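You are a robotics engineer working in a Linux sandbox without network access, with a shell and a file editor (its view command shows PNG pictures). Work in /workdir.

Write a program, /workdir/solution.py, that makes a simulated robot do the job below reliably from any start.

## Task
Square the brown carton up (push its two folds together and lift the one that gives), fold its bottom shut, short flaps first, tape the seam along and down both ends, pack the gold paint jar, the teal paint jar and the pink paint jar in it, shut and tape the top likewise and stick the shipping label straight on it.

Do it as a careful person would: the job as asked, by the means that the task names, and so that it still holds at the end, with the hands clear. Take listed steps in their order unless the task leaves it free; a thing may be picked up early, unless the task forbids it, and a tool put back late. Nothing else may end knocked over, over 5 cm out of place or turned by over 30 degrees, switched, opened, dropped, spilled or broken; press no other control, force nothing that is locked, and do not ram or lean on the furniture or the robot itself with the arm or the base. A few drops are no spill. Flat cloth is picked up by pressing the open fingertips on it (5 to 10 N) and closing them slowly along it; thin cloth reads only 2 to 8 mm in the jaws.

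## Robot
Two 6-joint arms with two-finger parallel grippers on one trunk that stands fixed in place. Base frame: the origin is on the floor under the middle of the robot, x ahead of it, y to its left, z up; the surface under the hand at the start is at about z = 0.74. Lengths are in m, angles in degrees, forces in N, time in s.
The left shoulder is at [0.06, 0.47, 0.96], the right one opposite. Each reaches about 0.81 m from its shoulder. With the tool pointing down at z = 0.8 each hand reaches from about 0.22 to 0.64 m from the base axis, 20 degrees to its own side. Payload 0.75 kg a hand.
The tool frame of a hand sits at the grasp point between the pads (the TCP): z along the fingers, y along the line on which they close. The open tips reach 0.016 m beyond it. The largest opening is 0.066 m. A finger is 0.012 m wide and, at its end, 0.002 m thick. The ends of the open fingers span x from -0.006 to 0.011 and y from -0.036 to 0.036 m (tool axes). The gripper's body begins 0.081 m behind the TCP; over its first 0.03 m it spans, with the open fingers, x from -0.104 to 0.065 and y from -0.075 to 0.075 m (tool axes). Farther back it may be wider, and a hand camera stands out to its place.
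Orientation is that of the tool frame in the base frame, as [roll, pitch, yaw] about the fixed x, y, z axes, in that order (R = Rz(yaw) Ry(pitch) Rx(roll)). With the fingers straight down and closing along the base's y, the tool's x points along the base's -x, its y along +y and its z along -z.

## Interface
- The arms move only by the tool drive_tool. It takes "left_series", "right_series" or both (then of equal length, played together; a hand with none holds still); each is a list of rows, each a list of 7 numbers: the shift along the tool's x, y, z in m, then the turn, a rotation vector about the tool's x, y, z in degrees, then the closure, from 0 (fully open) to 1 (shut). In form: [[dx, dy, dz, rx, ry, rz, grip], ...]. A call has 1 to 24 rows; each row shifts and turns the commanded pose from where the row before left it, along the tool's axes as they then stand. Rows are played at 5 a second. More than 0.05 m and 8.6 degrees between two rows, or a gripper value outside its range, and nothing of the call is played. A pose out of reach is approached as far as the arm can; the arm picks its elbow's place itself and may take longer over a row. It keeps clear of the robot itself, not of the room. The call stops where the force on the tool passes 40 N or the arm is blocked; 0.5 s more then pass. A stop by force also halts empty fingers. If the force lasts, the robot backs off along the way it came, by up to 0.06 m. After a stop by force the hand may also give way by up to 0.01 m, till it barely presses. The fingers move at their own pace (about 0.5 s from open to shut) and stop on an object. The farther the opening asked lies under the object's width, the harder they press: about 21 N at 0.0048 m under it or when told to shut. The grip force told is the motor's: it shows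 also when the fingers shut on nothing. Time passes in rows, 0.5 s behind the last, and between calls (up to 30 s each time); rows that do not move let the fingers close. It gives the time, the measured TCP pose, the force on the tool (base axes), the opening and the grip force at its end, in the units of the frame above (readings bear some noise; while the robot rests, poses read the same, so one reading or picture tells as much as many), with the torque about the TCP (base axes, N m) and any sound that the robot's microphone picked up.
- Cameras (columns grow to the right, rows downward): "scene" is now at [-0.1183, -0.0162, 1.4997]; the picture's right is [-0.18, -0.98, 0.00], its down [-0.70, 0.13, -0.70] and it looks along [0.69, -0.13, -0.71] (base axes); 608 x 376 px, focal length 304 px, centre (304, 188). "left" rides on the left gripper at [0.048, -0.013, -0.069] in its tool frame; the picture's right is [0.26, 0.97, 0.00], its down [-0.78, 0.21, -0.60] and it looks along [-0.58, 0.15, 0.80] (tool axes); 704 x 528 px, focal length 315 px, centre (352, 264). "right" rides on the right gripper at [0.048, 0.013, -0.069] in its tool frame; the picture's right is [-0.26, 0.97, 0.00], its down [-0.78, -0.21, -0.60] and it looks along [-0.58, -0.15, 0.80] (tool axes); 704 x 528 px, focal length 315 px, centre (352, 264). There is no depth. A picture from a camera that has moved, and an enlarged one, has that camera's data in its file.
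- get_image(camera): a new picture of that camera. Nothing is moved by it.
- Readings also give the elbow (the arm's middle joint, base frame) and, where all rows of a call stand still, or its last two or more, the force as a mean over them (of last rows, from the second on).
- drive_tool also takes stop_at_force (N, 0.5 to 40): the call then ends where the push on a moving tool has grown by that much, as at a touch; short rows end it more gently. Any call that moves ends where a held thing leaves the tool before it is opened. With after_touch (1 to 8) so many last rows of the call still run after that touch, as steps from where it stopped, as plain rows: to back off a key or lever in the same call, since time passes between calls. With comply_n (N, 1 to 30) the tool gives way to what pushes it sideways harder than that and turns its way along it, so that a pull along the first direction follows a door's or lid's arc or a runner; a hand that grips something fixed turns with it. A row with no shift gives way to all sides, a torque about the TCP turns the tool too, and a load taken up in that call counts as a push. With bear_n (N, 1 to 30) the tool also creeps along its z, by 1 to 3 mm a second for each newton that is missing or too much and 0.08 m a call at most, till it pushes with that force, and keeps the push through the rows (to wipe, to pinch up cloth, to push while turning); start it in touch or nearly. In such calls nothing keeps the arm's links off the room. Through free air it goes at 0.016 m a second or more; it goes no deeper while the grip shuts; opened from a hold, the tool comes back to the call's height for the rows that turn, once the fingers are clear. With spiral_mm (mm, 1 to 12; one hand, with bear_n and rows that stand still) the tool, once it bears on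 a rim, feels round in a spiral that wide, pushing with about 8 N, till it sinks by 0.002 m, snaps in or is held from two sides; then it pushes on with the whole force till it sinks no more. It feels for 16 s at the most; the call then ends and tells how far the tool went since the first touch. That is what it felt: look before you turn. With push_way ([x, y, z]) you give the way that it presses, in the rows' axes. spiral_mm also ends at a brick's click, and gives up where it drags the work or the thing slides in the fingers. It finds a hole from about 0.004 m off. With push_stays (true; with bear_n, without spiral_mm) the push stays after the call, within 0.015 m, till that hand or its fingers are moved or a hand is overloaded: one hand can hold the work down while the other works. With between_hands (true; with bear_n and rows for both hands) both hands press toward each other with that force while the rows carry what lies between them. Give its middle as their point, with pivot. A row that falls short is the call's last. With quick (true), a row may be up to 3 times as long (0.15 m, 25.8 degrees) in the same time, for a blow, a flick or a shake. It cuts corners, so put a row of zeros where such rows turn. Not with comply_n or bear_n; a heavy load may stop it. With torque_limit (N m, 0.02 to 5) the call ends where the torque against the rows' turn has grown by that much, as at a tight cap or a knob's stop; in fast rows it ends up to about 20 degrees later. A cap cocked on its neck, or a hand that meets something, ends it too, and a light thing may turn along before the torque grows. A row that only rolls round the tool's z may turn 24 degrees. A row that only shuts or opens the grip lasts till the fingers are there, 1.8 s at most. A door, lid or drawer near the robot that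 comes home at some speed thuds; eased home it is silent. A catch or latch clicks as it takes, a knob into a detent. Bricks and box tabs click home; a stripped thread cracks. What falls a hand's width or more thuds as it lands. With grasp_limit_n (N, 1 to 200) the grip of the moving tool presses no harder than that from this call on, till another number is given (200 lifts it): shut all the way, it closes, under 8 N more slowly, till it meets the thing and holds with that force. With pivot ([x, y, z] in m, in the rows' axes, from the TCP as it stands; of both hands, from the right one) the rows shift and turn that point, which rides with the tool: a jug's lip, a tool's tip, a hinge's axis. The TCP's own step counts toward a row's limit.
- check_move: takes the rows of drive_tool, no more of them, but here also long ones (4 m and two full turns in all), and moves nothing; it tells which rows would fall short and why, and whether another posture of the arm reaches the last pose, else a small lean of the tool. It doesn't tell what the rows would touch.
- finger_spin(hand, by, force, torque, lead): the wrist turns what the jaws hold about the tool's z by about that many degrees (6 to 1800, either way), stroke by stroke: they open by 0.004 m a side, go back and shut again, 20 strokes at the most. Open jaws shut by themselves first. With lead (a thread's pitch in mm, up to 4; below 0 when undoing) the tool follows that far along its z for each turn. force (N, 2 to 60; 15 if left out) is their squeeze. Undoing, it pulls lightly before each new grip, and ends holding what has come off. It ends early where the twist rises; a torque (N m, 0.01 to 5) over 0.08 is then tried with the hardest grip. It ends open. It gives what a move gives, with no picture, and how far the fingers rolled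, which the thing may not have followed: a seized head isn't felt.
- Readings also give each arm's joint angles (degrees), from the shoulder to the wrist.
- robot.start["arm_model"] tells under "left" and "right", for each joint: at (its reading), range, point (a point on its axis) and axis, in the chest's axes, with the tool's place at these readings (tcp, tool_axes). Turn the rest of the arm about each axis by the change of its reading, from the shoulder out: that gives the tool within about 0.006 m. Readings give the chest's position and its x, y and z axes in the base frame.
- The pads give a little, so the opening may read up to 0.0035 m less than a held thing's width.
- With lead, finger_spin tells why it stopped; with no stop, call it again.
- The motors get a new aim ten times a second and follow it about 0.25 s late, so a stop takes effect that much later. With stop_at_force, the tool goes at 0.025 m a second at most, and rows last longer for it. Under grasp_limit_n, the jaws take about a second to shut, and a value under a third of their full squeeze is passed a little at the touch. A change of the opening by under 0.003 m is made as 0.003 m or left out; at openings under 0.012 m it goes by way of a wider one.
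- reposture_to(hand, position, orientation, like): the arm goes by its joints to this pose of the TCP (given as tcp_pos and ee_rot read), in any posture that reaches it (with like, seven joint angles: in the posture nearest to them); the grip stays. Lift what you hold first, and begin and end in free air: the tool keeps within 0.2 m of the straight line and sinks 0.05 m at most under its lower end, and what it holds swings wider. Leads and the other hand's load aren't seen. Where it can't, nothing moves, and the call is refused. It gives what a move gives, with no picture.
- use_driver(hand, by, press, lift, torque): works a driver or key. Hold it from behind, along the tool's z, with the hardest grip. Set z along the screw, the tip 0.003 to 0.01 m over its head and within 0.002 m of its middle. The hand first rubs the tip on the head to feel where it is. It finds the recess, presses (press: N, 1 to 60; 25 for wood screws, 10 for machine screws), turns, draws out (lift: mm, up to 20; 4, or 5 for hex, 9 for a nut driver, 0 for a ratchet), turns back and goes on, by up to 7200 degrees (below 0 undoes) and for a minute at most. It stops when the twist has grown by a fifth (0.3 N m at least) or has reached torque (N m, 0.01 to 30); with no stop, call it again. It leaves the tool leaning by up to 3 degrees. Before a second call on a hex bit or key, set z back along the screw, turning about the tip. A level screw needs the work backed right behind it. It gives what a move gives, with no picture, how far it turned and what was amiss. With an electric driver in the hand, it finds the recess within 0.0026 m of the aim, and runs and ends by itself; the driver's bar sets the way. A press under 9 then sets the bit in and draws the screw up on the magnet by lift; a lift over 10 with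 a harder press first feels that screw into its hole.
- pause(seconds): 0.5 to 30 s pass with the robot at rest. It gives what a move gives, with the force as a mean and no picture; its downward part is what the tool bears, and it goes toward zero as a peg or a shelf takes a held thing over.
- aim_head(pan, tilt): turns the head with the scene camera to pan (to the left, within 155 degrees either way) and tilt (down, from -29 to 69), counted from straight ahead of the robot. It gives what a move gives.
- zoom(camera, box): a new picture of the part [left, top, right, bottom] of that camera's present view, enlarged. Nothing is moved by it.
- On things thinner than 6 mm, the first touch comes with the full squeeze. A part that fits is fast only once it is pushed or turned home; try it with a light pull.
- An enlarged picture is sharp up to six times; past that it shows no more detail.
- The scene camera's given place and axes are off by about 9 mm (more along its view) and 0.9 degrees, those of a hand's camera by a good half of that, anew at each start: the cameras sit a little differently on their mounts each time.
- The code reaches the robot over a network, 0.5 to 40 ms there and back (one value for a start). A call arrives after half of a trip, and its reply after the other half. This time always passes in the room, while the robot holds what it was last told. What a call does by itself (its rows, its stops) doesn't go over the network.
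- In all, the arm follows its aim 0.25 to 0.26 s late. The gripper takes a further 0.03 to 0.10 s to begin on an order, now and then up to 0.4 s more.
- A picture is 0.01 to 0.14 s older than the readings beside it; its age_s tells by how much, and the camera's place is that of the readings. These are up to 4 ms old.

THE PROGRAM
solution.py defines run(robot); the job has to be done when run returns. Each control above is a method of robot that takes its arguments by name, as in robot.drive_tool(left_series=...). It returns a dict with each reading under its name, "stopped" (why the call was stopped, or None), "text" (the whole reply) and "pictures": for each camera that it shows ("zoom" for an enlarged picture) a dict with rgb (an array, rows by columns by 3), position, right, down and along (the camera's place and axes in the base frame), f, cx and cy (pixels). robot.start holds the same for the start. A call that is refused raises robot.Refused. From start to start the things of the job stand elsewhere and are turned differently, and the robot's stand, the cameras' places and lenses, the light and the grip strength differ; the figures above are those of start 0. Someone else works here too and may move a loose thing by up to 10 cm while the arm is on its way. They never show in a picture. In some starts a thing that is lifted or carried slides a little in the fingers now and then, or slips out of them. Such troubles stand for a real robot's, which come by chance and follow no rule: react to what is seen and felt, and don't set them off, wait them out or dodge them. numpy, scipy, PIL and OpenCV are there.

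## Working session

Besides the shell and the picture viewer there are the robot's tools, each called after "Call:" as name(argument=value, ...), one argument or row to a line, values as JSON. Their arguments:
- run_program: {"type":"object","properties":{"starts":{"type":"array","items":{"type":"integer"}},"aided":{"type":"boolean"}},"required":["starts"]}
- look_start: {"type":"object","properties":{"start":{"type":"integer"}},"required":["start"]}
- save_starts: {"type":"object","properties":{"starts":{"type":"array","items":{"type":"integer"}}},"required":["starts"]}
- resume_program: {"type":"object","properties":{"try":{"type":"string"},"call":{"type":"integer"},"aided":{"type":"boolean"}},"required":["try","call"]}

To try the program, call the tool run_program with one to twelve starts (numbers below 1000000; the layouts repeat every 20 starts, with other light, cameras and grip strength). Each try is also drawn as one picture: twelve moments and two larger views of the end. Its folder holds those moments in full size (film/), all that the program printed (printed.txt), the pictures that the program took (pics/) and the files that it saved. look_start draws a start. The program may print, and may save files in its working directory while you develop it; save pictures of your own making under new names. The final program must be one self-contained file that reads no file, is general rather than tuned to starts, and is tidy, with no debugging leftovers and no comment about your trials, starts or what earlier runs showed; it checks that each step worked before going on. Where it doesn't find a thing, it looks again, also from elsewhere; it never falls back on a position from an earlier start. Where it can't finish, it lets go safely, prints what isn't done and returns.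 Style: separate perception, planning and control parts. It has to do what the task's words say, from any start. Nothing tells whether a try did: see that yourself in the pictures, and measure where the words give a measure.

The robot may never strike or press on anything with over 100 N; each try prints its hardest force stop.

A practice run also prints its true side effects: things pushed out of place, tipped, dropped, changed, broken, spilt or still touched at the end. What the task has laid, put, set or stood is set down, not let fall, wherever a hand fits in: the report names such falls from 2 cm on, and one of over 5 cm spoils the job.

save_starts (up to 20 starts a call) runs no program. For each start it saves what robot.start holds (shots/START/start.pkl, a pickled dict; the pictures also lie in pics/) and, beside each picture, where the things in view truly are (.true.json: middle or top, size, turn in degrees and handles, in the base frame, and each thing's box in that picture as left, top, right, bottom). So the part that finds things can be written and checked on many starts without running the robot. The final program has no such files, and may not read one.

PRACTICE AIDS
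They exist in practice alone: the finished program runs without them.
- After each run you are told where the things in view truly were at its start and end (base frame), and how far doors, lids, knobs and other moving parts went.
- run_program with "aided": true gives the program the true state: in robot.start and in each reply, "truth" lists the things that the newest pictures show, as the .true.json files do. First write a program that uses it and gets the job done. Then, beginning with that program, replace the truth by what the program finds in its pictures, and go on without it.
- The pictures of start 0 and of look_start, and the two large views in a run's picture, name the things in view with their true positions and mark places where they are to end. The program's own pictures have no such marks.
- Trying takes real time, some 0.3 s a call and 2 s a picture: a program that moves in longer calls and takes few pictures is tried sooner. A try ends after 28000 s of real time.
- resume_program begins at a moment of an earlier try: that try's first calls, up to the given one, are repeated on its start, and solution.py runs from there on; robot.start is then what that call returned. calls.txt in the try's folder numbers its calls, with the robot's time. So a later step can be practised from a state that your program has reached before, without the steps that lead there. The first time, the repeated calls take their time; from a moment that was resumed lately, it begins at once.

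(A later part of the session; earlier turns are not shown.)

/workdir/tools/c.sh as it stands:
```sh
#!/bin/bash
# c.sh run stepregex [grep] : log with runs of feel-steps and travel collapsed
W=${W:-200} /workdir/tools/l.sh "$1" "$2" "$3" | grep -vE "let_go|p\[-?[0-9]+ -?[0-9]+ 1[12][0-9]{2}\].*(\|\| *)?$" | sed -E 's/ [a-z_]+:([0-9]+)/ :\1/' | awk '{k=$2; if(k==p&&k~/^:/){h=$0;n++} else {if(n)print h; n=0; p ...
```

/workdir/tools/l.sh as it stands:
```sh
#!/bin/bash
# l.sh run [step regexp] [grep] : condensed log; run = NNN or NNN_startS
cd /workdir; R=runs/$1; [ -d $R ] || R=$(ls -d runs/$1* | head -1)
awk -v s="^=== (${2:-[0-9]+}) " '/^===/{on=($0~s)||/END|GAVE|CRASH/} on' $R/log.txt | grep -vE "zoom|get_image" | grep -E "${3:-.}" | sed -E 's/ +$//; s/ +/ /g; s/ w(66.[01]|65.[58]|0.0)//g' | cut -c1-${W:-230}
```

```bash
cd /workdir && W=190 tools/c.sh 104_start62 17 | head -70
```

```text
=== 17 stick the label on (after call 530, t=1058.2, real 1612)
>> saw carton [361 -122] h49.5 roll0 sk0.0 fl90 ERR [0 1 1] h0.8 sk0.7
>> find_label [520 81 815] 0
>> saw label [520 81] 0 ERR [0 1 0] 0.0
>> plan_label [28.5, -5.0] strain 0.00 (0s)
#535 :1989 |l p[435 741 1315] e[-1 -1 2] F[-6 -2 -6] label[520 80 815] yaw0 tilt0 z[814 816]
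#537 :1989 |l p[496 77 883] e[0 -3 0] F[2 -2 4] label[520 80 815] yaw0 tilt0 z[814 816]
#538 :1990 |l p[494 79 846] e[-2 -1 -2] F[-2 4 4] label[520 80 815] yaw0 tilt0 z[814 816]
#539 :1992 |l p[494 79 844] e[-2 -1 -1] F[-3 6 4] label[520 80 815] yaw0 tilt0 z[814 816]
#552 :1992 |l p[496 77 820] e[0 -3 4] F[-6 9 7] label[520 80 815] yaw0 tilt0 z[815 816]
#553 :1994 |l p[420 78 813] e[-1 -2 -1] F[-4 9 5] w35.1 || C[361 -123 790] hrt[49 0 0] sk-1 bbf=90 btf=91 fbf=90 ftf=91 lbf=90 ltf=102 rbf=90 rtf=102 label[520 80 815] yaw0 tilt0 z
#554 :1996 |l p[469 79 814] e[-1 -1 0] F[-7 8 5] w35.1 label[520 80 815] yaw0 tilt0 z[814 816]
#555 :1997 |l p[471 79 814] e[-1 -1 0] F[-6 8 5] w35.1 label[520 80 815] yaw0 tilt0 z[814 816]
#569 :1997 |l p[497 76 813] e[-6 -4 -1] F[-18 14 9] w35.1 label[520 80 815] yaw0 tilt0 z[814 816]
#570 :1999 |l p[483 81 818] e[2 1 5] F[13 -11 -2] w6.1 label[520 80 818] yaw0 tilt0 z[815 822]
#571 :2000 |l p[385 80 854] e[-1 0 -2] F[5 -10 -7] || C[361 -124 790] hrt[49 0 0] sk-1 bbf=90 btf=91 fbf=90 ftf=91 lbf=90 ltf=102 rtf=102 label[422 80 839] yaw-2 tilt25 z[815 862]
#572 :2000 |l p[366 79 861] e[-2 -1 -2] F[5 -11 -8] label[396 80 836] yaw-2 tilt39 z[802 870]
#573 :2002 |l p[366 79 921] e[-2 -1 -2] F[1 0 -6] label[396 81 897] yaw-2 tilt40 z[862 931]
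#576 :2017 |l p[358 -82 936] e[-2 1 0] F[-4 10 3] || C[377 -158 790] hrt[58 0 0] sk-1 bbf=90 btf=91 fbf=90 ftf=91 lbf=90 ltf=102 rtf=102 label[-16 46 134]rel yaw-10 tilt19 z[905 9
#577 :2018 |l p[359 -83 907] e[-1 -1 0] F[-5 10 4] label[-19 45 94]rel yaw-8 tilt31 z[855 912]
>> find_hanging_label [358 -90 912] -33
#580 :2022 |l p[357 -67 850] e[-1 -1 5] F[-1 4 8] || C[377 -158 790] hrt[58 0 0] sk-1 bbf=90 btf=91 fbf=90 ftf=91 lbf=90 ltf=102 rbf=90 rtf=102 label[-23 50 57]rel yaw-18 tilt4 z[
#582 :2023 |r p[409 -127 908] e[1 0 1] F[3 1 4] || C[377 -158 790] hrt[57 0 0] sk-1 bbf=90 btf=90 fbf=90 ftf=91 lbf=90 ltf=102 rtf=102 label[-23 50 57]rel yaw-17 tilt4 z[839 855]
#583 :2024 |r p[408 -126 875] e[1 0 0] F[2 2 5] || C[377 -158 790] hrt[57 0 0] sk-1 btf=90 fbf=90 ftf=91 lbf=90 ltf=102 rbf=90 rtf=102 label[-23 50 57]rel yaw-17 tilt4 z[839 855]
#584 :2025 |r p[408 -126 874] e[0 1 1] F[2 2 4] label[-23 50 57]rel yaw-17 tilt4 z[839 855]
#594 :2025 |r p[408 -126 857] e[0 1 6] F[0 -2 12] label[-22 51 57]rel yaw-17 tilt5 z[839 855]
#595 :2027 |l p[328 -34 851] e[0 0 -1] F[5 -9 -7] w11.9 || C[377 -158 790] hrt[57 0 0] sk-1 btf=90 fbf=90 ftf=91 lbf=90 ltf=102 rbf=90 rtf=102 label[-23 51 51]rel yaw-17 tilt4 z[8
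#596 :2028 |l p[301 -4 885] e[-1 0 -2] F[4 -9 -7] w11.9 || C[377 -158 790] hrt[57 0 0] sk-1 bbf=90 btf=90 fbf=90 ftf=91 ltf=102 rbf=90 rtf=102 label[-24 51 51]rel yaw-17 tilt4 z[8
#597 :2029 |l p[534 558 1354] e[0 -1 -1] F[1 -1 -5] w11.9 label[-24 51 51]rel yaw-17 tilt4 z[839 843]
#598 :2029 |l p[302 780 1494] e[4 -1 1] F[2 0 -3] w11.9 label[-24 51 51]rel yaw-17 tilt4 z[839 843]
#600 :2031 |r p[384 -102 857] e[2 2 7] F[4 0 16] || C[377 -157 790] hrt[57 0 0] sk-1 bbf=90 btf=90 fbf=90 ftf=91 lbf=90 ltf=102 rbf=90 rtf=102 label[-23 51 50]rel yaw-18 tilt1 z[8
#604 :2031 |r p[425 -114 857] e[1 1 7] F[-1 -4 12] || C[378 -155 790] hrt[57 0 0] sk-1 bbf=90 btf=90 fbf=90 ftf=91 lbf=90 ltf=102 rbf=90 rtf=102 label[-24 51 50]rel yaw-18 tilt0 z
#605 :2032 |r p[425 -114 888] e[0 1 -2] F[-2 0 -7] || C[378 -156 790] hrt[57 0 0] sk-1 bbf=90 btf=90 fbf=90 ftf=91 ltf=102 rbf=90 rtf=102 label[-23 51 50]rel yaw-18 tilt1 z[839 84
>> find_label [385 -98 842] -51
>> SAYS Trying to stick the label on: the label is not straight on the carton.
>> saw carton [319 -171] h54.8 roll0 sk0.0 fl90 ERR [-59 -15 2] h-1.9 sk0.7
>> find_label [405 -101 815] -51
>> find_label [404 -102 815] -51
>> saw label [404 -102] -51 ERR [18 -2 -25] 0.2
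>> plan_label [15.0, -12.0] strain 0.00 (0s)
#627 :1989 |l p[378 732 1472] e[-4 -1 3] F[0 0 1] label[-23 51 50]rel yaw-18 tilt1 z[839 841]
#629 :1989 |l p[388 -84 879] e[0 -3 0] F[2 -2 4] || C[377 -155 790] hrt[57 0 0] sk-1 bbf=90 btf=90 fbf=90 ftf=91 lbf=90 ltf=102 rtf=102 label[-23 51 50]rel yaw-18 tilt1 z[839 841]
#630 :1990 |l p[389 -84 855] e[1 -3 11] F[-7 10 11] label[-23 51 50]rel yaw-18 tilt1 z[839 841]
#631 :1991 |l p[390 -84 855] e[1 -3 11] F[-1 -1 12] label[-23 51 50]rel yaw-18 tilt1 z[839 841]
#632 :1992 |l p[390 -84 855] e[2 -3 13] F[-2 3 13] label[-23 51 50]rel yaw-18 tilt1 z[839 841]
#633 :1992 |l p[390 -84 856] e[2 -3 16] F[-8 12 17] || C[377 -156 790] hrt[57 0 0] sk-1 bbf=90 btf=90 fbf=90 ftf=91 lbf=90 ltf=102 rtf=102 label[-24 51 50]rel yaw-18 tilt1 z[839 84
#634 :1994 |l p[343 -27 863] e[2 -4 14] F[-6 13 18] w33.3 || C[379 -159 790] hrt[57 0 0] sk-1 bbf=90 btf=90 fbf=90 ftf=91 lbf=90 ltf=102 rtf=102 label[-24 51 50]rel yaw-18 tilt1 z[
#635 :1995 |l p[344 -27 863] e[2 -4 14] F[-1 0 18] w32.2 label[-24 51 50]rel yaw-18 tilt1 z[839 840]
#636 :1996 |l p[372 -66 864] e[-1 -4 15] F[-11 14 19] w33.1 || C[406 -198 790] hrt[56 0 0] sk-1 bbf=90 btf=90 fbf=90 ftf=91 lbf=90 ltf=102 rtf=102 label[-24 51 50]rel yaw-17 tilt1 
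#637 :1997 |l p[373 -68 864] e[0 -5 15] F[-11 13 18] w33.1 || C[408 -200 790] hrt[56 0 0] sk-1 bbf=90 btf=90 fbf=90 ftf=91 lbf=90 ltf=102 rtf=102 label[-23 51 50]rel yaw-17 tilt1 z
#657 :1997 |l p[400 -103 864] e[-2 -6 15] F[-14 19 19] w33.1 || C[423 -238 790] hrt[51 0 0] sk-1 bbf=90 btf=90 fbf=90 ftf=91 lbf=90 ltf=102 rtf=102 label[-23 51 50]rel yaw-17 tilt1
>> SAYS Trying to stick the label on: a hand felt nothing where it should.
>> saw carton [255 -210] h91.9 roll0 sk0.0 fl90 ERR [-164 12 1] h39.8 sk0.7
>> find_label [452 -171 815] -56
>> find_label [451 -170 815] -55
>> saw label [451 -170] -55 ERR [20 -3 -25] 0.0
>> plan_label [15.0, 0.0] strain 0.00 (0s)
#681 :1989 |l p[391 761 1428] e[-2 1 1] F[-6 -4 -7] label[-24 51 50]rel yaw-17 tilt1 z[839 841]
#683 :1989 |l p[432 -153 878] e[-2 -2 -1] F[2 -3 2] || C[418 -222 790] hrt[52 0 0] sk-1 bbf=90 btf=90 fbf=90 ftf=91 lbf=90 ltf=102 rtf=102 label[-24 51 50]rel yaw-17 tilt1 z[839 84
#684 :1990 |l p[434 -154 854] e[-1 -3 10] F[-9 14 10] || C[419 -224 790] hrt[52 0 0] sk-1 bbf=90 btf=90 fbf=90 ftf=91 lbf=90 ltf=102 rtf=102 label[-23 50 50]rel yaw-18 tilt1 z[839 
#685 :1991 |l p[434 -154 854] e[0 -3 10] F[2 -6 9] || C[420 -225 790] hrt[52 0 0] sk-1 bbf=90 btf=90 fbf=90 ftf=91 lbf=90 ltf=102 rtf=102 label[-23 51 50]rel yaw-18 tilt1 z[839 841
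#686 :1992 |l p[434 -154 854] e[0 -3 12] F[-9 12 13] label[-23 51 50]rel yaw-18 tilt1 z[839 841]
#687 :1992 |l p[434 -154 854] e[0 -3 14] F[-11 16 13] label[-24 51 50]rel yaw-18 tilt1 z[839 841]
#688 :1994 |l p[394 -93 863] e[3 -4 16] F[-7 12 15] w33.6 || C[421 -226 790] hrt[53 0 0] sk-1 bbf=90 btf=90 fbf=90 ftf=91 lbf=90 ltf=102 rtf=102 label[-23 51 50]rel yaw-18 tilt1 z[
#689 :1995 |l p[395 -93 862] e[3 -4 15] F[7 -10 14] w32.8 label[-24 51 50]rel yaw-18 tilt1 z[839 841]
#690 :1996 |l p[419 -134 863] e[-1 -5 16] F[-12 18 17] w33.1 || C[425 -270 790] hrt[43 0 0] sk-1 bbf=90 btf=90 fbf=90 ftf=91 lbf=90 ltf=102 rtf=102 label[-24 51 50]rel yaw-17 tilt1
#691 :1997 |l p[419 -135 863] e[-2 -4 16] F[-12 18 16] w33.3 || C[425 -271 790] hrt[43 0 0] sk-1 bbf=90 btf=90 fbf=90 ftf=91 lbf=90 ltf=102 rtf=102 label[-23 51 50]rel yaw-17 tilt1
#711 :1997 |l p[446 -171 863] e[-1 -4 16] F[-12 17 15] w33.3 || C[431 -307 790] hrt[34 0 0] sk-1 bbf=90 btf=90 fbf=90 ftf=91 lbf=90 ltf=102 rtf=102 label[-23 51 50]rel yaw-18 tilt1
>> SAYS Trying to stick the label on: a hand felt nothing where it should.
=== GAVE UP
```

View /workdir/runs/104_start62/film.png

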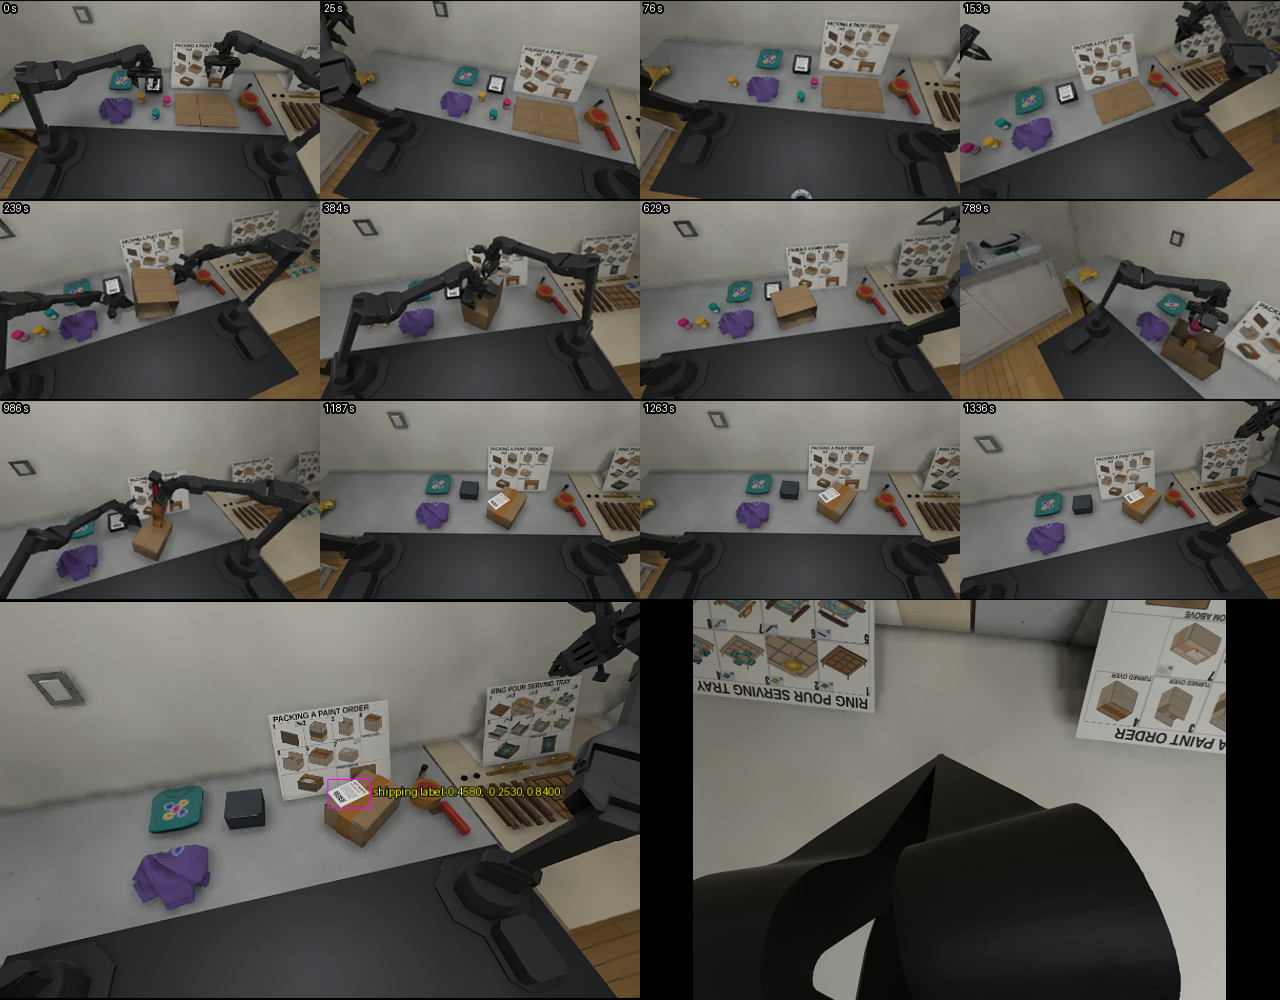

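```bash
cd /workdir && ls runs/104_start62/pics/*zoom.png | tail -14 | xargs -n1 basename | tr '\n' ' '; sed -n '573,579p' runs/104_start62/calls.txt | cut -c1-200; W=210 tools/c.sh 104_start49 17 | head -24
```

```text
578_zoom.png 580_zoom.png 582_zoom.png 584_zoom.png 586_zoom.png 628_zoom.png 632_zoom.png 663_zoom.png 665_zoom.png 678_zoom.png 680_zoom.png 720_zoom.png 733_zoom.png 735_zoom.png 573 1114.5 s drive_tool
574 1115.7 s aim_head
575 1115.8 s zoom
576 1120.4 s drive_tool
577 1121.9 s drive_tool
578 1123.0 s aim_head
579 1123.0 s zoom
=== 17 stick the label on (after call 717, t=1406.0, real 2070)
>> saw carton [366 -120] h48.9 roll0 sk0.0 fl90 ERR [0 -3 1] h0.9 sk-0.3
>> find_label [553 96 815] 27
>> saw label [553 96] 27 ERR [3 -2 0] 0.0
>> plan_label [34.511, -3.15] strain 0.01 (0s)
#723 :1989 |l p[530 82 882] e[-3 -2 -2] F[1 -2 4] || C[366 -118 790] hrt[48 0 0] sk0 btf=90 fbf=90 ftf=90 lbf=90 ltf=92 rbf=90 rtf=92 label[550 98 815] yaw27 tilt0 z[814 816]
#724 :1990 |l p[530 82 847] e[-3 -2 -2] F[0 -1 3] label[550 98 815] yaw27 tilt0 z[814 816]
#725 :1992 |l p[530 82 844] e[-3 -2 -3] F[-2 2 3] label[550 98 815] yaw27 tilt0 z[814 816]
#740 :1992 |l p[532 80 817] e[-1 -4 3] F[-3 3 3] label[550 98 815] yaw27 tilt0 z[814 816]
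#741 :1994 |l p[467 50 809] e[1 0 -1] F[-5 13 4] w35.1 || C[361 -123 790] hrt[52 0 0] sk0 btf=90 fbf=90 ftf=90 lbf=90 ltf=92 rbf=90 rtf=92 label[550 98 815] yaw27 tilt0 z[814 816]
#742 :1996 |l p[509 71 808] e[-1 -1 -2] F[-7 11 4] w35.1 label[550 98 815] yaw27 tilt0 z[814 816]
#743 :1997 |l p[510 71 809] e[-1 -2 -1] F[-7 11 5] w35.1 label[550 98 815] yaw27 tilt0 z[814 816]
#755 :1997 |l p[530 79 809] e[-4 -6 -1] F[-12 12 4] w35.3 label[550 98 815] yaw27 tilt0 z[814 816]
#756 :1999 |l p[518 76 814] e[4 1 4] F[16 -14 -1] w8.2 || C[361 -123 790] hrt[52 0 0] sk0 btf=90 fbf=90 ftf=90 lbf=90 ltf=92 rbf=90 rtf=92 label[549 98 819] yaw28 tilt0 z[815 824]
#757 :2000 |l p[430 29 854] e[1 -3 1] F[1 -1 -5] w0.2 || C[352 -134 790] hrt[59 0 0] sk0 btf=90 fbf=90 ftf=90 lbf=90 ltf=92 rbf=90 rtf=92 label[464 51 842] yaw22 tilt28 z[815 869]
#758 :2000 |l p[414 22 860] e[0 -2 -1] F[1 1 -5] w0.2 label[446 44 845] yaw22 tilt32 z[815 875]
#759 :2002 |l p[413 22 920] e[-1 -2 0] F[1 -1 -6] w0.2 label[438 43 897] yaw22 tilt44 z[858 936]
#762 :2017 |l p[287 -169 923] e[0 -2 1] F[6 -12 -6] w0.2 || C[288 -263 790] hrt[91 0 0] sk0 btf=90 fbf=90 ftf=90 lbf=90 ltf=92 rbf=90 rtf=92 label[6 81 91]rel yaw-57 tilt81 z[832 930]
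#763 :2017 |l p[339 -98 931] e[0 -3 0] F[4 -11 -5] w0.2 label[375 -121 915] yaw-35 tilt27 z[891 940]
#764 :2018 |l p[338 -95 899] e[0 -1 -2] F[-2 9 4] w0.2 || C[288 -263 790] hrt[91 0 0] sk0 bbf=90 btf=90 fbf=90 ftf=90 lbf=90 ltf=92 rbf=90 rtf=92 label[374 -118 882] yaw-35 tilt29 z[855 908]
>> find_hanging_label [343 -103 912] -32
#767 :2022 |l p[329 -83 839] e[0 -1 -2] F[-1 2 3] w0.2 label[363 -104 818] yaw-34 tilt34 z[787 848]
#769 :2023 |r p[403 -127 978] e[1 -1 2] F[1 1 4] label[362 -104 815] yaw-34 tilt34 z[784 846]
#770 :2023 |r p[398 -132 908] e[1 0 1] F[1 0 4] label[362 -104 815] yaw-34 tilt34 z[784 846]
```

```bash
cd /workdir && cat src/d_plan.py
```

```text
# =====================================================================================================
# Planning
# =====================================================================================================

DOWN = axes(-UP, y=(0, 1, 0))
FINGERTIP = vec(0.002, 0, 0.016)


def aimed(azimuth, tilt):
    """Fingers down, and tilted to point toward the azimuth."""
    return rz(azimuth) @ ry(-tilt) @ DOWN


def tip_at(point, R):
    """The tool's pose that puts the middle of the fingertips at the point."""
    return Pose(np.asarray(point) - R @ FINGERTIP, R)


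def bearing(hand, point):
    return atan(*(point - shoulder(hand))[1::-1])


def stretch(hand, pose):
    return norm(pose @ (0, 0, -HAND) - shoulder(hand))


def eased(hand, pose, limit, pivot=FINGERTIP):
    """The pose, leant about a point of the tool toward the shoulder as far as the arm's reach needs it."""
    point = pose @ pivot
    axis = unit(np.cross(pose @ (0, 0, -HAND) - point, shoulder(hand) - point))
    leant = (Pose(point, turn(degrees * axis) @ pose.R) @ Pose(-pivot) for degrees in range(46))
    return next((each for each in leant if stretch(hand, each) < limit), pose)


# ----- where the hands go at the carton ---------------------------------------------------------------

# A hand's tilt at a fold, and whether its long camera stalk points away from the robot (1) or toward it (-1).
OPENING_STANCES = {"left": (36, -1), "right": (33, 1)}
LEANING_SKEW, HELD_SKEW, HANGING_SKEW, SQUARE_SKEW = 37.0, 15.0, 28.0, 6.0
OVERBENT_SKEWS = (-65.0, -73.0, -80.0)


def at_fold(floor, hand, y, z, stance):
    """The shut fingers beside the lying carton, their thin edge along its fold."""
    tilt, facing = stance
    return floor @ tip_at((0, y, z), axes((0, -SIDE[hand] * sin(tilt), -cos(tilt)), x=(-facing, 0, 0)))


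def fold_y(hand):
    return LENGTH / 2 if hand == "left" else -LENGTH / 2 - WIDTH


def beside_fold(floor, hand, gap, z, stances=OPENING_STANCES):
    return at_fold(floor, hand, fold_y(hand) + SIDE[hand] * gap, z, stances[hand])


def on_arc(floor, angle, push=0.0, inward=0.0, z=0.007):
    """The right hand in the fold that rises."""
    radius = WIDTH - inward
    return at_fold(floor, "right", -LENGTH / 2 - 0.002 - radius * cos(angle) + push, z + radius * sin(angle),
                   OPENING_STANCES["right"])


def raising(floor, angle, along, z=0.0):
    """The left hand in its fold, which it lifts along the wall's slope."""
    point = LENGTH / 2 + 0.0015 - along * cos(angle) + 0.002 * sin(angle), z + along * sin(angle)
    return at_fold(floor, "left", *point, (np.interp(along, (0, 0.015, 0.035, 0.06), (36, 42, 50, 58)), -1))


def pinch(carton, hand, out, back=0.0, tilt=None, slant=0.0, aside=0.0, deep=0.02):
    """The grip on the edge of a short flap that is bent out. The hand tilts outward and slants along the edge."""
    s, tilt = SIDE[hand], out if tilt is None else tilt
    edge = carton.hinge("short", hand) @ Pose((0, 0, 0), rx(-out)) @ Pose((s * aside, 0, FLAP), rx(out - tilt))
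    z = vec(-s * sin(slant), 0, -cos(slant))
    return edge @ Pose((deep - back) * z, axes(z, y=(0, s, 0)))


def by_short_flap(carton, hand, out, back=0.0, tilt=None):
    """The grip by which the standing carton is carried."""
    return pinch(carton, hand, out, back, tilt, slant=0 if hand == "left" else -18)


def shoving(lying, by, up=0.0):
    """The open jaws against the edge of the lying carton's upper flap."""
    edge = lying.pose @ (0, WIDTH / 2 * cos(lying.skew) - 0.018, DEPTH / 2 + FLAP + 0.012 - by)
    return tip_at(edge + up * UP, aimed(lying.heading, 8))


def shoved(lying, by):
    return lying.but(x=lying.x + by * cos(lying.heading), y=lying.y + by * sin(lying.heading))


def standing_up(lying, standing):
    """The left hand's ways to the lying carton's near flap and round with it. Its grip takes out some skew."""
    def grip(carton, out, back=0.0):
        return pinch(carton, "left", out, back, slant=44, aside=0.027, deep=0.028)

    cartons = turning(lying.but(skew=min(lying.skew, HELD_SKEW)), standing)
    outward = 0.008 * lying.hinge("short", "left").R[:, 1] * lying.is_tube
    return ([Pose(grip(lying, 0, back).p + outward + up * UP, grip(cartons[0], 0).R) for back, up in ((0.075, 0.01), (0.06, 0), (0, 0))],
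            [grip(carton, 1.5 * k).shifted(0, 0, up) for k, (carton, up) in
             enumerate(zip(cartons, (0.01, 0.025, 0.03, 0.03, 0.03, 0.03, 0.022)))])


def turning(first, last, count=6):
    return [first.toward(last, k / count) for k in range(count + 1)]


PUSHING_GAP = 0.045


def astride(carton, hand, y, z, lean=0.0):
    """The open jaws astride a short wall and its flap; the hand's cameras stay above the long flaps."""
    return carton.hinge("short", hand) @ tip_at((-0.018, y, z), rx(-lean) @ axes((-sin(12), 0, -cos(12)), x=(1, 0, 0)))


def push_short(carton, hand, angle, up=0.0, lean=23.0):
    """The outer finger's pad on a short flap that is folded in by the angle. The pad keeps the walls from giving way."""
    pad = rx(angle) @ (0, CARD / 2, 0.05)
    return astride(carton, hand, pad[1] - PUSHING_GAP / 2 * cos(lean), pad[2] + PUSHING_GAP / 2 * sin(lean) + up, lean)


HOLD_AT, HOLDING_GAP = -0.045, 0.048


def on_seam(carton, across, z):
    """The left hand over the seam, its jaws across it."""
    rim = carton.rim
    R = eased("left", tip_at(rim @ (HOLD_AT, 0, -0.013), aimed(rim.yaw - 22, 30)), 0.575).R
    return tip_at(rim @ (HOLD_AT, across, z), R)


def push_long(carton, hand, angle, up=0.0):
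    """The outer finger's pad on a long flap that is folded in by the angle; the inner finger stays above both flaps."""
    hinge = carton.hinge("long", hand)
    if hand == "left":
        R, along, gap = turn(-30 * hinge.R[:, 0]) @ on_seam(carton, 0, 0).R, HOLD_AT + 0.01, FULL_OPENING
    else:
        R, along, gap = hinge.R @ rz(28) @ axes((0, -sin(41), -cos(41)), x=(1, 0, 0)), -HOLD_AT - 0.04, HOLDING_GAP
    pad = hinge @ (rx(angle) @ (along, CARD / 2, np.interp(angle, (0, 50), (0.057, 0.052))) + up * UP)
    return tip_at(pad - np.sign(R[:, 1] @ hinge.R[:, 1]) * R[:, 1] * gap / 2, R)


def beside_seam(carton, along, across, z):
    """The left hand on its flap, leaning out of the tape gun's way."""
    return carton.rim @ tip_at((along, across, z), rx(-45) @ aimed(0, 10))


HUG_LIFT = 0.028


def hug(carton, hand, slope, gap, lift=0.0):
    """The shut fingers on a short wall, for the quarter turn from upside down to lying; half way they slope so far down.

    They bear near the edge that ends on top, so that the carton's own weight turns it the right way.
    """
    out, down = vec(-SIDE[hand], 0, 0), unit((0, -1, 1))
    R = axes(down * sin(slope) - out * cos(slope), x=down + out)
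    point = out * (LENGTH / 2 + CARD + gap) + (0, 0.048, 0)
    return (carton.pose @ Pose(point - R @ (-0.006, 0, 0.016), R)).shifted(0, 0, lift)


# ----- the jars ---------------------------------------------------------------------------------------

JAR_GRIP = 0.061
# Where each jar is let down and where it ends, along and across the seam, and the hand's azimuth and tilt.
BERTHS = (((0, 0.036), (-0.002, 0.053), 0, 15), ((0, -0.036), (-0.002, -0.053), 180, 15), ((0.024, 0), (0.006, 0), 180, 8))


def jar_grip(foot, azimuth, tilt, up=0.0):
    return Pose(foot + (JAR_GRIP + up) * UP, aimed(azimuth, tilt))


def tilt_for(hand, *feet):
    """The least tilt with which the hand reaches jars at these places."""
    return min(range(0, 46, 5), key=lambda tilt: max(
        0.575, *(stretch(hand, jar_grip(foot, bearing(hand, foot), tilt, up)) for foot in feet for up in (0, 0.09))))


def in_berth(carton, berth, spot, up):
    floor = carton.pose @ (*spot, 0)
    return jar_grip(vec(*floor[:2], TABLE + CARD), carton.heading + berth[2], berth[3], up)


# ----- the tape gun -----------------------------------------------------------------------------------

def gun_pickup(gun, askew=16):
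    """The ways down to the handle, up with the gun on its nose, and round till its roll faces the work.

    The hand keeps askew to the arm by that much, so that the wrist is never straight.
    """
    grip = gun @ TAKING_GRIP.p
    yaw = max(gun.yaw, bearing("right", grip) + askew)

    def at(pitch, swing=0.0, up=0.0, lag=0.0):
        nose = rz(yaw + swing) @ ry(pitch) @ (vec(0.012, 0.0315, -GUN_AXIS_HEIGHT) - TAKING_GRIP.p)
        return Pose((*grip[:2], TABLE - nose[2] + up), rz(yaw + swing) @ ry(lag) @ TAKING_GRIP.R)

    return ([at(0, up=0.065), at(0)], [at(pitch, pitch / 2) for pitch in (10, 20, 30, 34)],
            [at(pitch, swing, up, pitch - 26) for pitch, swing, up in
             ((50, 35, 0.05), (65, 70, 0.1), (65, 100, 0.14), (65, 130, 0.14))])


def roller_at(carton, along, z, lean, across=0.0):
    """The gun's frame with the roller over the seam; the handle leans toward the robot."""
    return carton.rim @ Pose((along, across, z), ry(-lean) @ np.column_stack([(0, 0, -1), (1, 0, 0), (0, -1, 0)]))


def taping(carton, grip, *point):
    """The right hand that holds the gun so; at full stretch the robot would take its own friction for a collision."""
    return eased("right", roller_at(carton, *point) @ grip, 0.57, grip.inverse().p)


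TAPE_ROUTE = ((0.17, 0.03, -10), (0.15, -0.025, -25), (0.11, -0.025, -25), (0.1, 0.035, 8), (0.1, 0.01, 8),
              (-0.095, 0.01, 8), (-0.145, 0.025, 50), (-0.145, -0.015, 68), (-0.12, -0.045, 66), (-0.16, 0.06, 15))


# ----- the label --------------------------------------------------------------------------------------

def label_grip(label, tilt, along=0.0, up=0.0, back=0.0, azimuth=0.0):
    """The jaws above and below the label's near end."""
    R = rz(azimuth) @ ry(tilt) @ axes((1, 0, 0), y=UP)
    return label @ Pose(vec(LABEL_PINCH + along, 0, up) - R @ (FINGERTIP + (0, 0, back)), R)


def label_place(carton):
    """On the left half of the top, lying along the seam."""
    return carton.rim @ Pose((0, 0.031, 0.002))


def on_label(label, along, across, z):
    return label @ tip_at((along, across, z), rz(135) @ aimed(0, 25))


# ----- room to move -----------------------------------------------------------------------------------

# Balls (x, y, z, radius) that fill a hand, in its tool frame, and the tape gun, in its own.
HAND_BALLS = np.array([(0, 0.057, -0.092, 0.02), (0, -0.057, -0.092, 0.02), (0, 0.025, -0.098, 0.028),
                       (0, -0.025, -0.098, 0.028), (-0.082, 0, -0.108, 0.03), (-0.045, 0, -0.11, 0.026),
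                       (-0.03, 0.04, -0.1, 0.022), (-0.03, -0.04, -0.1, 0.022),
                       (0.052, 0.013, -0.072, 0.014), (0.052, -0.013, -0.072, 0.014), (0, 0, -0.14, 0.035),
                       (0, 0, -0.2, 0.045), (0.002, 0, -0.045, 0.022), (0.002, 0, -0.015, 0.012), (0.002, 0, 0.01, 0.004)])
GUN_BALLS = np.array([(-0.108 + 0.028 * cos(a), 0.06 + 0.028 * sin(a), 0, 0.031) for a in range(0, 360, 60)]
                     + [(x, 0.033, 0, 0.019) for x in (-0.18, -0.23, -0.275)] + [(0, 0, z, 0.015) for z in (-0.015, 0.015)])


def balls_at(pose, balls):
    return np.column_stack([pose @ balls[:, :3], balls[:, 3]])


def arm_balls(hand, pose, joints):
    """The hand and the forearm."""
    wrist = pose @ (0, 0, -HAND)
    elbow = shoulder(hand) + rz(-SIDE[hand] * joints[0]) @ ry(joints[1] + ELBOW_OFFSET) @ UP * UPPER_ARM
    forearm = [(*(wrist + share * (elbow - wrist)), 0.035) for share in (0.25, 0.5)]
    return np.vstack([balls_at(pose, HAND_BALLS), forearm])


def carton_balls(carton):
    corners = carton.shape[:, [0, 1, 4, 5]]
    points = np.concatenate([corners, (corners + corners[:, [2, 3, 0, 1]]) / 2]).reshape(-1, 3)
    return np.column_stack([points, np.zeros(len(points))])


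def shortfall(have, comfortable):
    return np.maximum(0.0, 1 - have / comfortable) ** 2


class Room:
    """What stands about on the table, as columns, and how hard it makes a move."""

    CELL, CORNER, CELLS = 0.008, vec(0.0, -0.9, TABLE), (110, 230, 40)

    def __init__(self, shape, table_edge):
        self.table_edge = table_edge
        heights = np.zeros(self.CELLS[:2], np.float32)
        for part in sorted(shape, key=lambda part: part[:, 2].max()):
            corners = np.int32((part[:, 1::-1] - self.CORNER[1::-1]) / self.CELL * 16)
            cv2.fillConvexPoly(heights, cv2.convexHull(corners), part[:, 2].max() - TABLE, cv2.LINE_8, 4)
        solid = np.arange(self.CELLS[2]) * self.CELL < heights[..., None]
        self.distance = (ndimage.distance_transform_edt(~solid) - ndimage.distance_transform_edt(solid)) * self.CELL

    def gap(self, balls, plate_factor=1.0):
        """The least gap to anything; that to the robot's own base plate counts with a factor."""
        things = ndimage.map_coordinates(self.distance, ((balls[:, :3] - self.CORNER) / self.CELL).T, order=1, mode="nearest")
        beyond = balls[:, [0, 2]] - (PLATE_FRONT, PLATE_TOP)
        plate = np.linalg.norm(np.maximum(beyond, 0), axis=1) + np.minimum(beyond.max(1), 0)
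        return np.minimum(things - balls[:, 3], plate_factor * (plate - balls[:, 3])).min()

    def carton_strain(self, *cartons):
        """About 1 where the carton touches something or comes near to falling off the table."""
        return max(shortfall(self.gap(carton_balls(carton), 0.5), 0.018) + shortfall(carton.x - self.table_edge - 0.065, 0.025)
                   for carton in cartons)

    def strain(self, hand, poses, grip=None, comfortable=0.025):
        """About 1 where the arm, going through the poses, touches something or is at the end of its reach or a joint."""
        options = postures(hand, poses)
        balls = [arm_balls(hand, pose, joints) for pose, joints in zip(poses, options[0])]
        balls += [balls_at(pose @ grip.inverse(), GUN_BALLS) for pose in poses if grip is not None]
        return (shortfall(self.gap(np.vstack(balls), 2), comfortable)
                + shortfall(0.602 - max(stretch(hand, pose) for pose in poses), 0.025)
                + shortfall(max(map(joint_spare, options)), 12) + shortfall(least_bend(options[0]), 15))

    def both(self, way):
        return sum(self.strain(hand, way(hand)) for hand in HANDS)


def easiest(strain, usual, steps):
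    """The numbers near the usual ones with the least strain."""
    def score(x):
        return -strain(x) - 0.004 * np.sum(((x - usual) / steps) ** 2)

    best, top = climb(score, usual, steps, 2)
    if top > -0.15:
        return best
    scattered = usual + steps * np.random.default_rng(0).uniform(-3.5, 3.5, (60 * len(usual), len(usual)))
    fits = [(best, top)] + [climb(score, start, steps, 2) for start in sorted(scattered, key=score)[-2:]]
    return max(fits, key=lambda result: result[1])[0]


# ----- the ways to and from the work ------------------------------------------------------------------

CLEAR_HEIGHT = 1.03
PARKED = vec(-45, -20, 85)


def raised(hand, joints):
    """The joints that hold the hand as these do, but above everything on the table."""
    pose = tool_at(hand, joints)
    balls = balls_at(pose, HAND_BALLS)
    pose = pose.shifted(0, 0, max(0.0, CLEAR_HEIGHT - (balls[:, 2] - balls[:, 3]).min()))
    wrist = pose @ (0, 0, -HAND) - shoulder(hand)
    excess = norm(wrist[:2]) - np.sqrt(0.575 ** 2 - wrist[2] ** 2)
    pose = pose.shifted(-unit(wrist * (1, 1, 0)) * max(0.0, excess))
    return np.clip(joints_near(hand, pose, joints), JOINT_RANGE[:, 0] + 3, JOINT_RANGE[:, 1] - 3)


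def lookout(hand):
    """From here the hand's camera overlooks its half of the table."""
    return Pose((0.28, 0.25 * SIDE[hand], 1.12), DOWN)


def way_out(hand, joints):
    """Up, and out to the side, where the arm hides nothing."""
    up = raised(hand, joints)
    return [up, np.r_[PARKED, up[3:]]]


def rows_between(hand, first, last, pace):
    """How many rows it takes to turn the joints evenly from the first to the last."""
    poses = [tool_at(hand, first + k / 8 * (last - first)) for k in range(9)]
    steps = [before.inverse() @ after for before, after in zip(poses, poses[1:])]
    return int(max(np.abs(last - first).max() / 9, *(8 * max(norm(s.p) / 0.042, norm(turn_of(s.R)) / 7.5) for s in steps)) / pace) + 1


def posture_for(hand, path):
    """Joints for the first pose from which the path can be played, with the forearm twisted little if that will do."""
    return max(postures(hand, between(path)), key=lambda joints: min(joint_spare(joints), 20) - abs(joints[0, 3]) / 30)[0]


def way_in(hand, path):
    """From the side to the first pose of a path."""
    joints = posture_for(hand, path)
    return way_out(hand, joints)[::-1] + [joints]


# ----- the places at which the work is done -----------------------------------------------------------

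def plan_parking(room, bare, foot):
    """The nearest spot out of the work's way for a jar; bare tells how much of a spot's ground is bare table."""
    spots = [vec(x, y, TABLE) for x in np.arange(room.table_edge + 0.06, 0.5, 0.02) for y in np.arange(0.3, 0.8, 0.02)]
    free = [spot for spot in spots if room.gap(np.array([(*spot[:2], TABLE + 0.03, 0)])) > 0.075 and bare(spot) > 0.9]
    return min(free, key=lambda spot: norm(spot - foot) + abs(spot[0] - 0.36), default=None)


def reaching_strain(room, lying):
    way = standing_up(lying, lying)[0]
    return room.carton_strain(lying) + room.strain("left", way + [way[1].toward(way[2], 0.6)])


def plan_shove(room, lying):
    """How far the lying carton is pushed away from the robot for the hand to get at it, and the strain with that."""
    strains = {by: reaching_strain(room, shoved(lying, by)) + 0.1 * (by > 0) + by for by in (0, 0.02, 0.035, 0.05)}
    return min(strains.items(), key=lambda item: item[1])


def opening_strain(room, flat, along):
    floor = flat.floor @ Pose((along, 0, 0))
    ways = {"left": [beside_fold(floor, "left", 0.018, 0), raising(floor, 80, 0.035), raising(floor, 115, 0.06)],
            "right": [beside_fold(floor, "right", 0.018, 0), on_arc(floor, 60), on_arc(floor, 115)]}
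    return (room.carton_strain(flat, flat.skewed(-26.0)) + room.both(ways.get) + shortfall(0.045 - abs(along), 0.035)
            + plan_shove(room, flat.skewed(LEANING_SKEW))[1])


def plan_opening(room, flat):
    """Where the flat carton is opened, which is where it lies if that will do, and how far along the folds."""
    along = easiest(lambda x: opening_strain(room, flat, x[0]), vec(0), vec(0.01))[0]
    here = opening_strain(room, flat, along)
    if here < 0.25:
        return flat, along
    usual = vec(np.clip(flat.x, 0.38, 0.43), max(flat.y, -0.19), -5, 0)
    best = easiest(lambda x: opening_strain(room, flat.at(x), x[3]), usual, vec(0.02, 0.04, 8, 0.015))
    return (flat, along) if here < opening_strain(room, flat.at(best), best[3]) + 0.1 else (flat.at(best), best[3])


def sliding_strain(room, flat, goal, stances, along):
    floors = [carton.floor @ Pose((along, 0, 0)) for carton in (flat, goal)]
    return shortfall(0.1 - abs(along), 0.04) + room.both(
        lambda hand: [beside_fold(floor, hand, 0.016, 0, stances) for floor in floors])


def plan_sliding(room, flat, goal):
    """The two hands' stances, and their place along the folds."""
    def plan(x, facing):
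        return {"left": (x[0], facing), "right": (x[1], 1)}, x[2]

    plans = [plan(easiest(lambda x: sliding_strain(room, flat, goal, *plan(x, facing)), vec(22, 22, 0), vec(5, 5, 0.02)), facing)
             for facing in (1, -1)]
    return min(plans, key=lambda each: round(sliding_strain(room, flat, goal, *each), 1))


def carrying_strain(room, carton):
    return room.both(lambda hand: [by_short_flap(carton, hand, 10, 0.045)])


def standing_strain(room, lying, standing):
    return (room.carton_strain(*turning(lying, standing, 3)[1:]) + room.strain("left", standing_up(lying, standing)[1])
            + carrying_strain(room, standing) + (0 if lying.is_tube else packing_strain(room, standing)))


def plan_standing(room, lying):
    """Where the lying carton is stood up."""
    standing = lying.but(roll=STANDING, skew=HANGING_SKEW if lying.is_tube else 0.0)
    usual = vec(0.36, -0.02, 25) if lying.is_tube else vec(0.37, 0.03, 10)
    return standing.at(easiest(lambda x: standing_strain(room, lying, standing.at(x)), usual, vec(0.015, 0.03, 6)))


def plan_overbending(room, carton, skew):
    """Where the carton is bent to that skew."""
    bent = carton.but(skew=skew)
    return bent.at(easiest(lambda x: room.carton_strain(bent.at(x)) + carrying_strain(room, bent.at(x)),
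                           vec(0.37, -0.05, 25 + skew / 2), vec(0.015, 0.03, 6)))


def taping_strain(room, carton):
    shut = carton.but(flaps=FLAPS_SHUT)
    left = [push_long(carton, "left", -18, 0.045), push_long(carton, "left", 66), on_seam(shut, 0, -0.013),
            beside_seam(shut, 0, 0.05, 0)]
    right = [push_long(carton, "right", -18, 0.045), push_long(carton, "right", 58)]
    return (room.carton_strain(carton) + room.strain("left", left) + room.strain("right", right)
            + room.strain("right", [roller_at(shut, *point) @ SWUNG_GRIP for point in TAPE_ROUTE], SWUNG_GRIP)
            + carrying_strain(room, carton)
            + room.both(lambda hand: [push_short(carton, hand, -15, 0.04), push_short(carton, hand, 115)])
            + room.both(lambda hand: [astride(carton, hand, -0.015, z) for z in (0.055, -0.025)]))


def hug_strain(room, first, last, slopes):
    way = turning(first, last, 4)
    return room.carton_strain(*way) + sum(
        room.strain(hand, [hug(step, hand, slope, gap, lift) for step, gap, lift in
                           zip(way, (0.035, 0, 0, 0, 0.035), (0, HUG_LIFT, HUG_LIFT, HUG_LIFT, 0))])
        for hand, slope in zip(HANDS, slopes))


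def lying_after(taped):
    """The carton with its taped end up, told from its open end."""
    return taped.but(roll=UPSIDE_DOWN, flaps=FLAPS_OPEN, other_flaps=FLAPS_SHUT)


def plan_taping(room, carton):
    """Where the standing carton is shut and taped."""
    def strain(x):
        tipping = room.both(lambda hand: [hug(lying_after(carton.at(x)), hand, 42, 0.035)])
        return taping_strain(room, carton.at(x)) + (tipping if carton.is_tube else 0)

    return carton.at(easiest(strain, vec(0.385, -0.11, 52), vec(0.015, 0.03, 5)))


def packing_strain(room, carton):
    return sum(room.strain("left", [in_berth(carton, berth, berth[0], 0.19), in_berth(carton, berth, berth[1], 0)])
               for berth in BERTHS)


def plan_jar_azimuth(room, carton, berth, foot):
    """The hand's azimuth at the jar, from which it gets to the berth within its joints' range."""
    def strain(azimuth):
        way = [jar_grip(foot, azimuth, berth[3], up) for up in (0, 0.19)] + [in_berth(carton, berth, berth[0], 0.19)]
        return room.strain("left", between(way, 0.1, 30)) + 0.05 * (wrap(azimuth - carton.heading - berth[2]) / 180) ** 2

    return min(range(-180, 180, 15), key=strain)


def plan_hug(room, carton):
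    """Where the upside-down carton is laid on its side, and the two hands' slopes for it."""
    lying = carton.but(roll=LYING)

    def strain(x):
        return hug_strain(room, carton, lying.at(x), x[3:]) + reaching_strain(room, lying.at(x))

    best = max((easiest(strain, vec(0.4, -0.03, 10, slope, 42), vec(0.015, 0.04, 8, 3, 3)) for slope in (32, 48)),
               key=lambda x: -strain(x))
    return lying.at(best), dict(zip(HANDS, best[3:]))


def label_route(label, tilt, azimuth):
    return [label_grip(label, tilt, back=0.04, azimuth=azimuth), label_grip(label, tilt, azimuth=azimuth),
            label_grip(label, tilt, -0.06, 0.04, azimuth=azimuth)]


def plan_label(room, label):
    """The hand's tilt and azimuth for taking the label."""
    return easiest(lambda x: room.strain("left", label_route(label, *x), comfortable=0.015), vec(15, 0), vec(3, 4))
```

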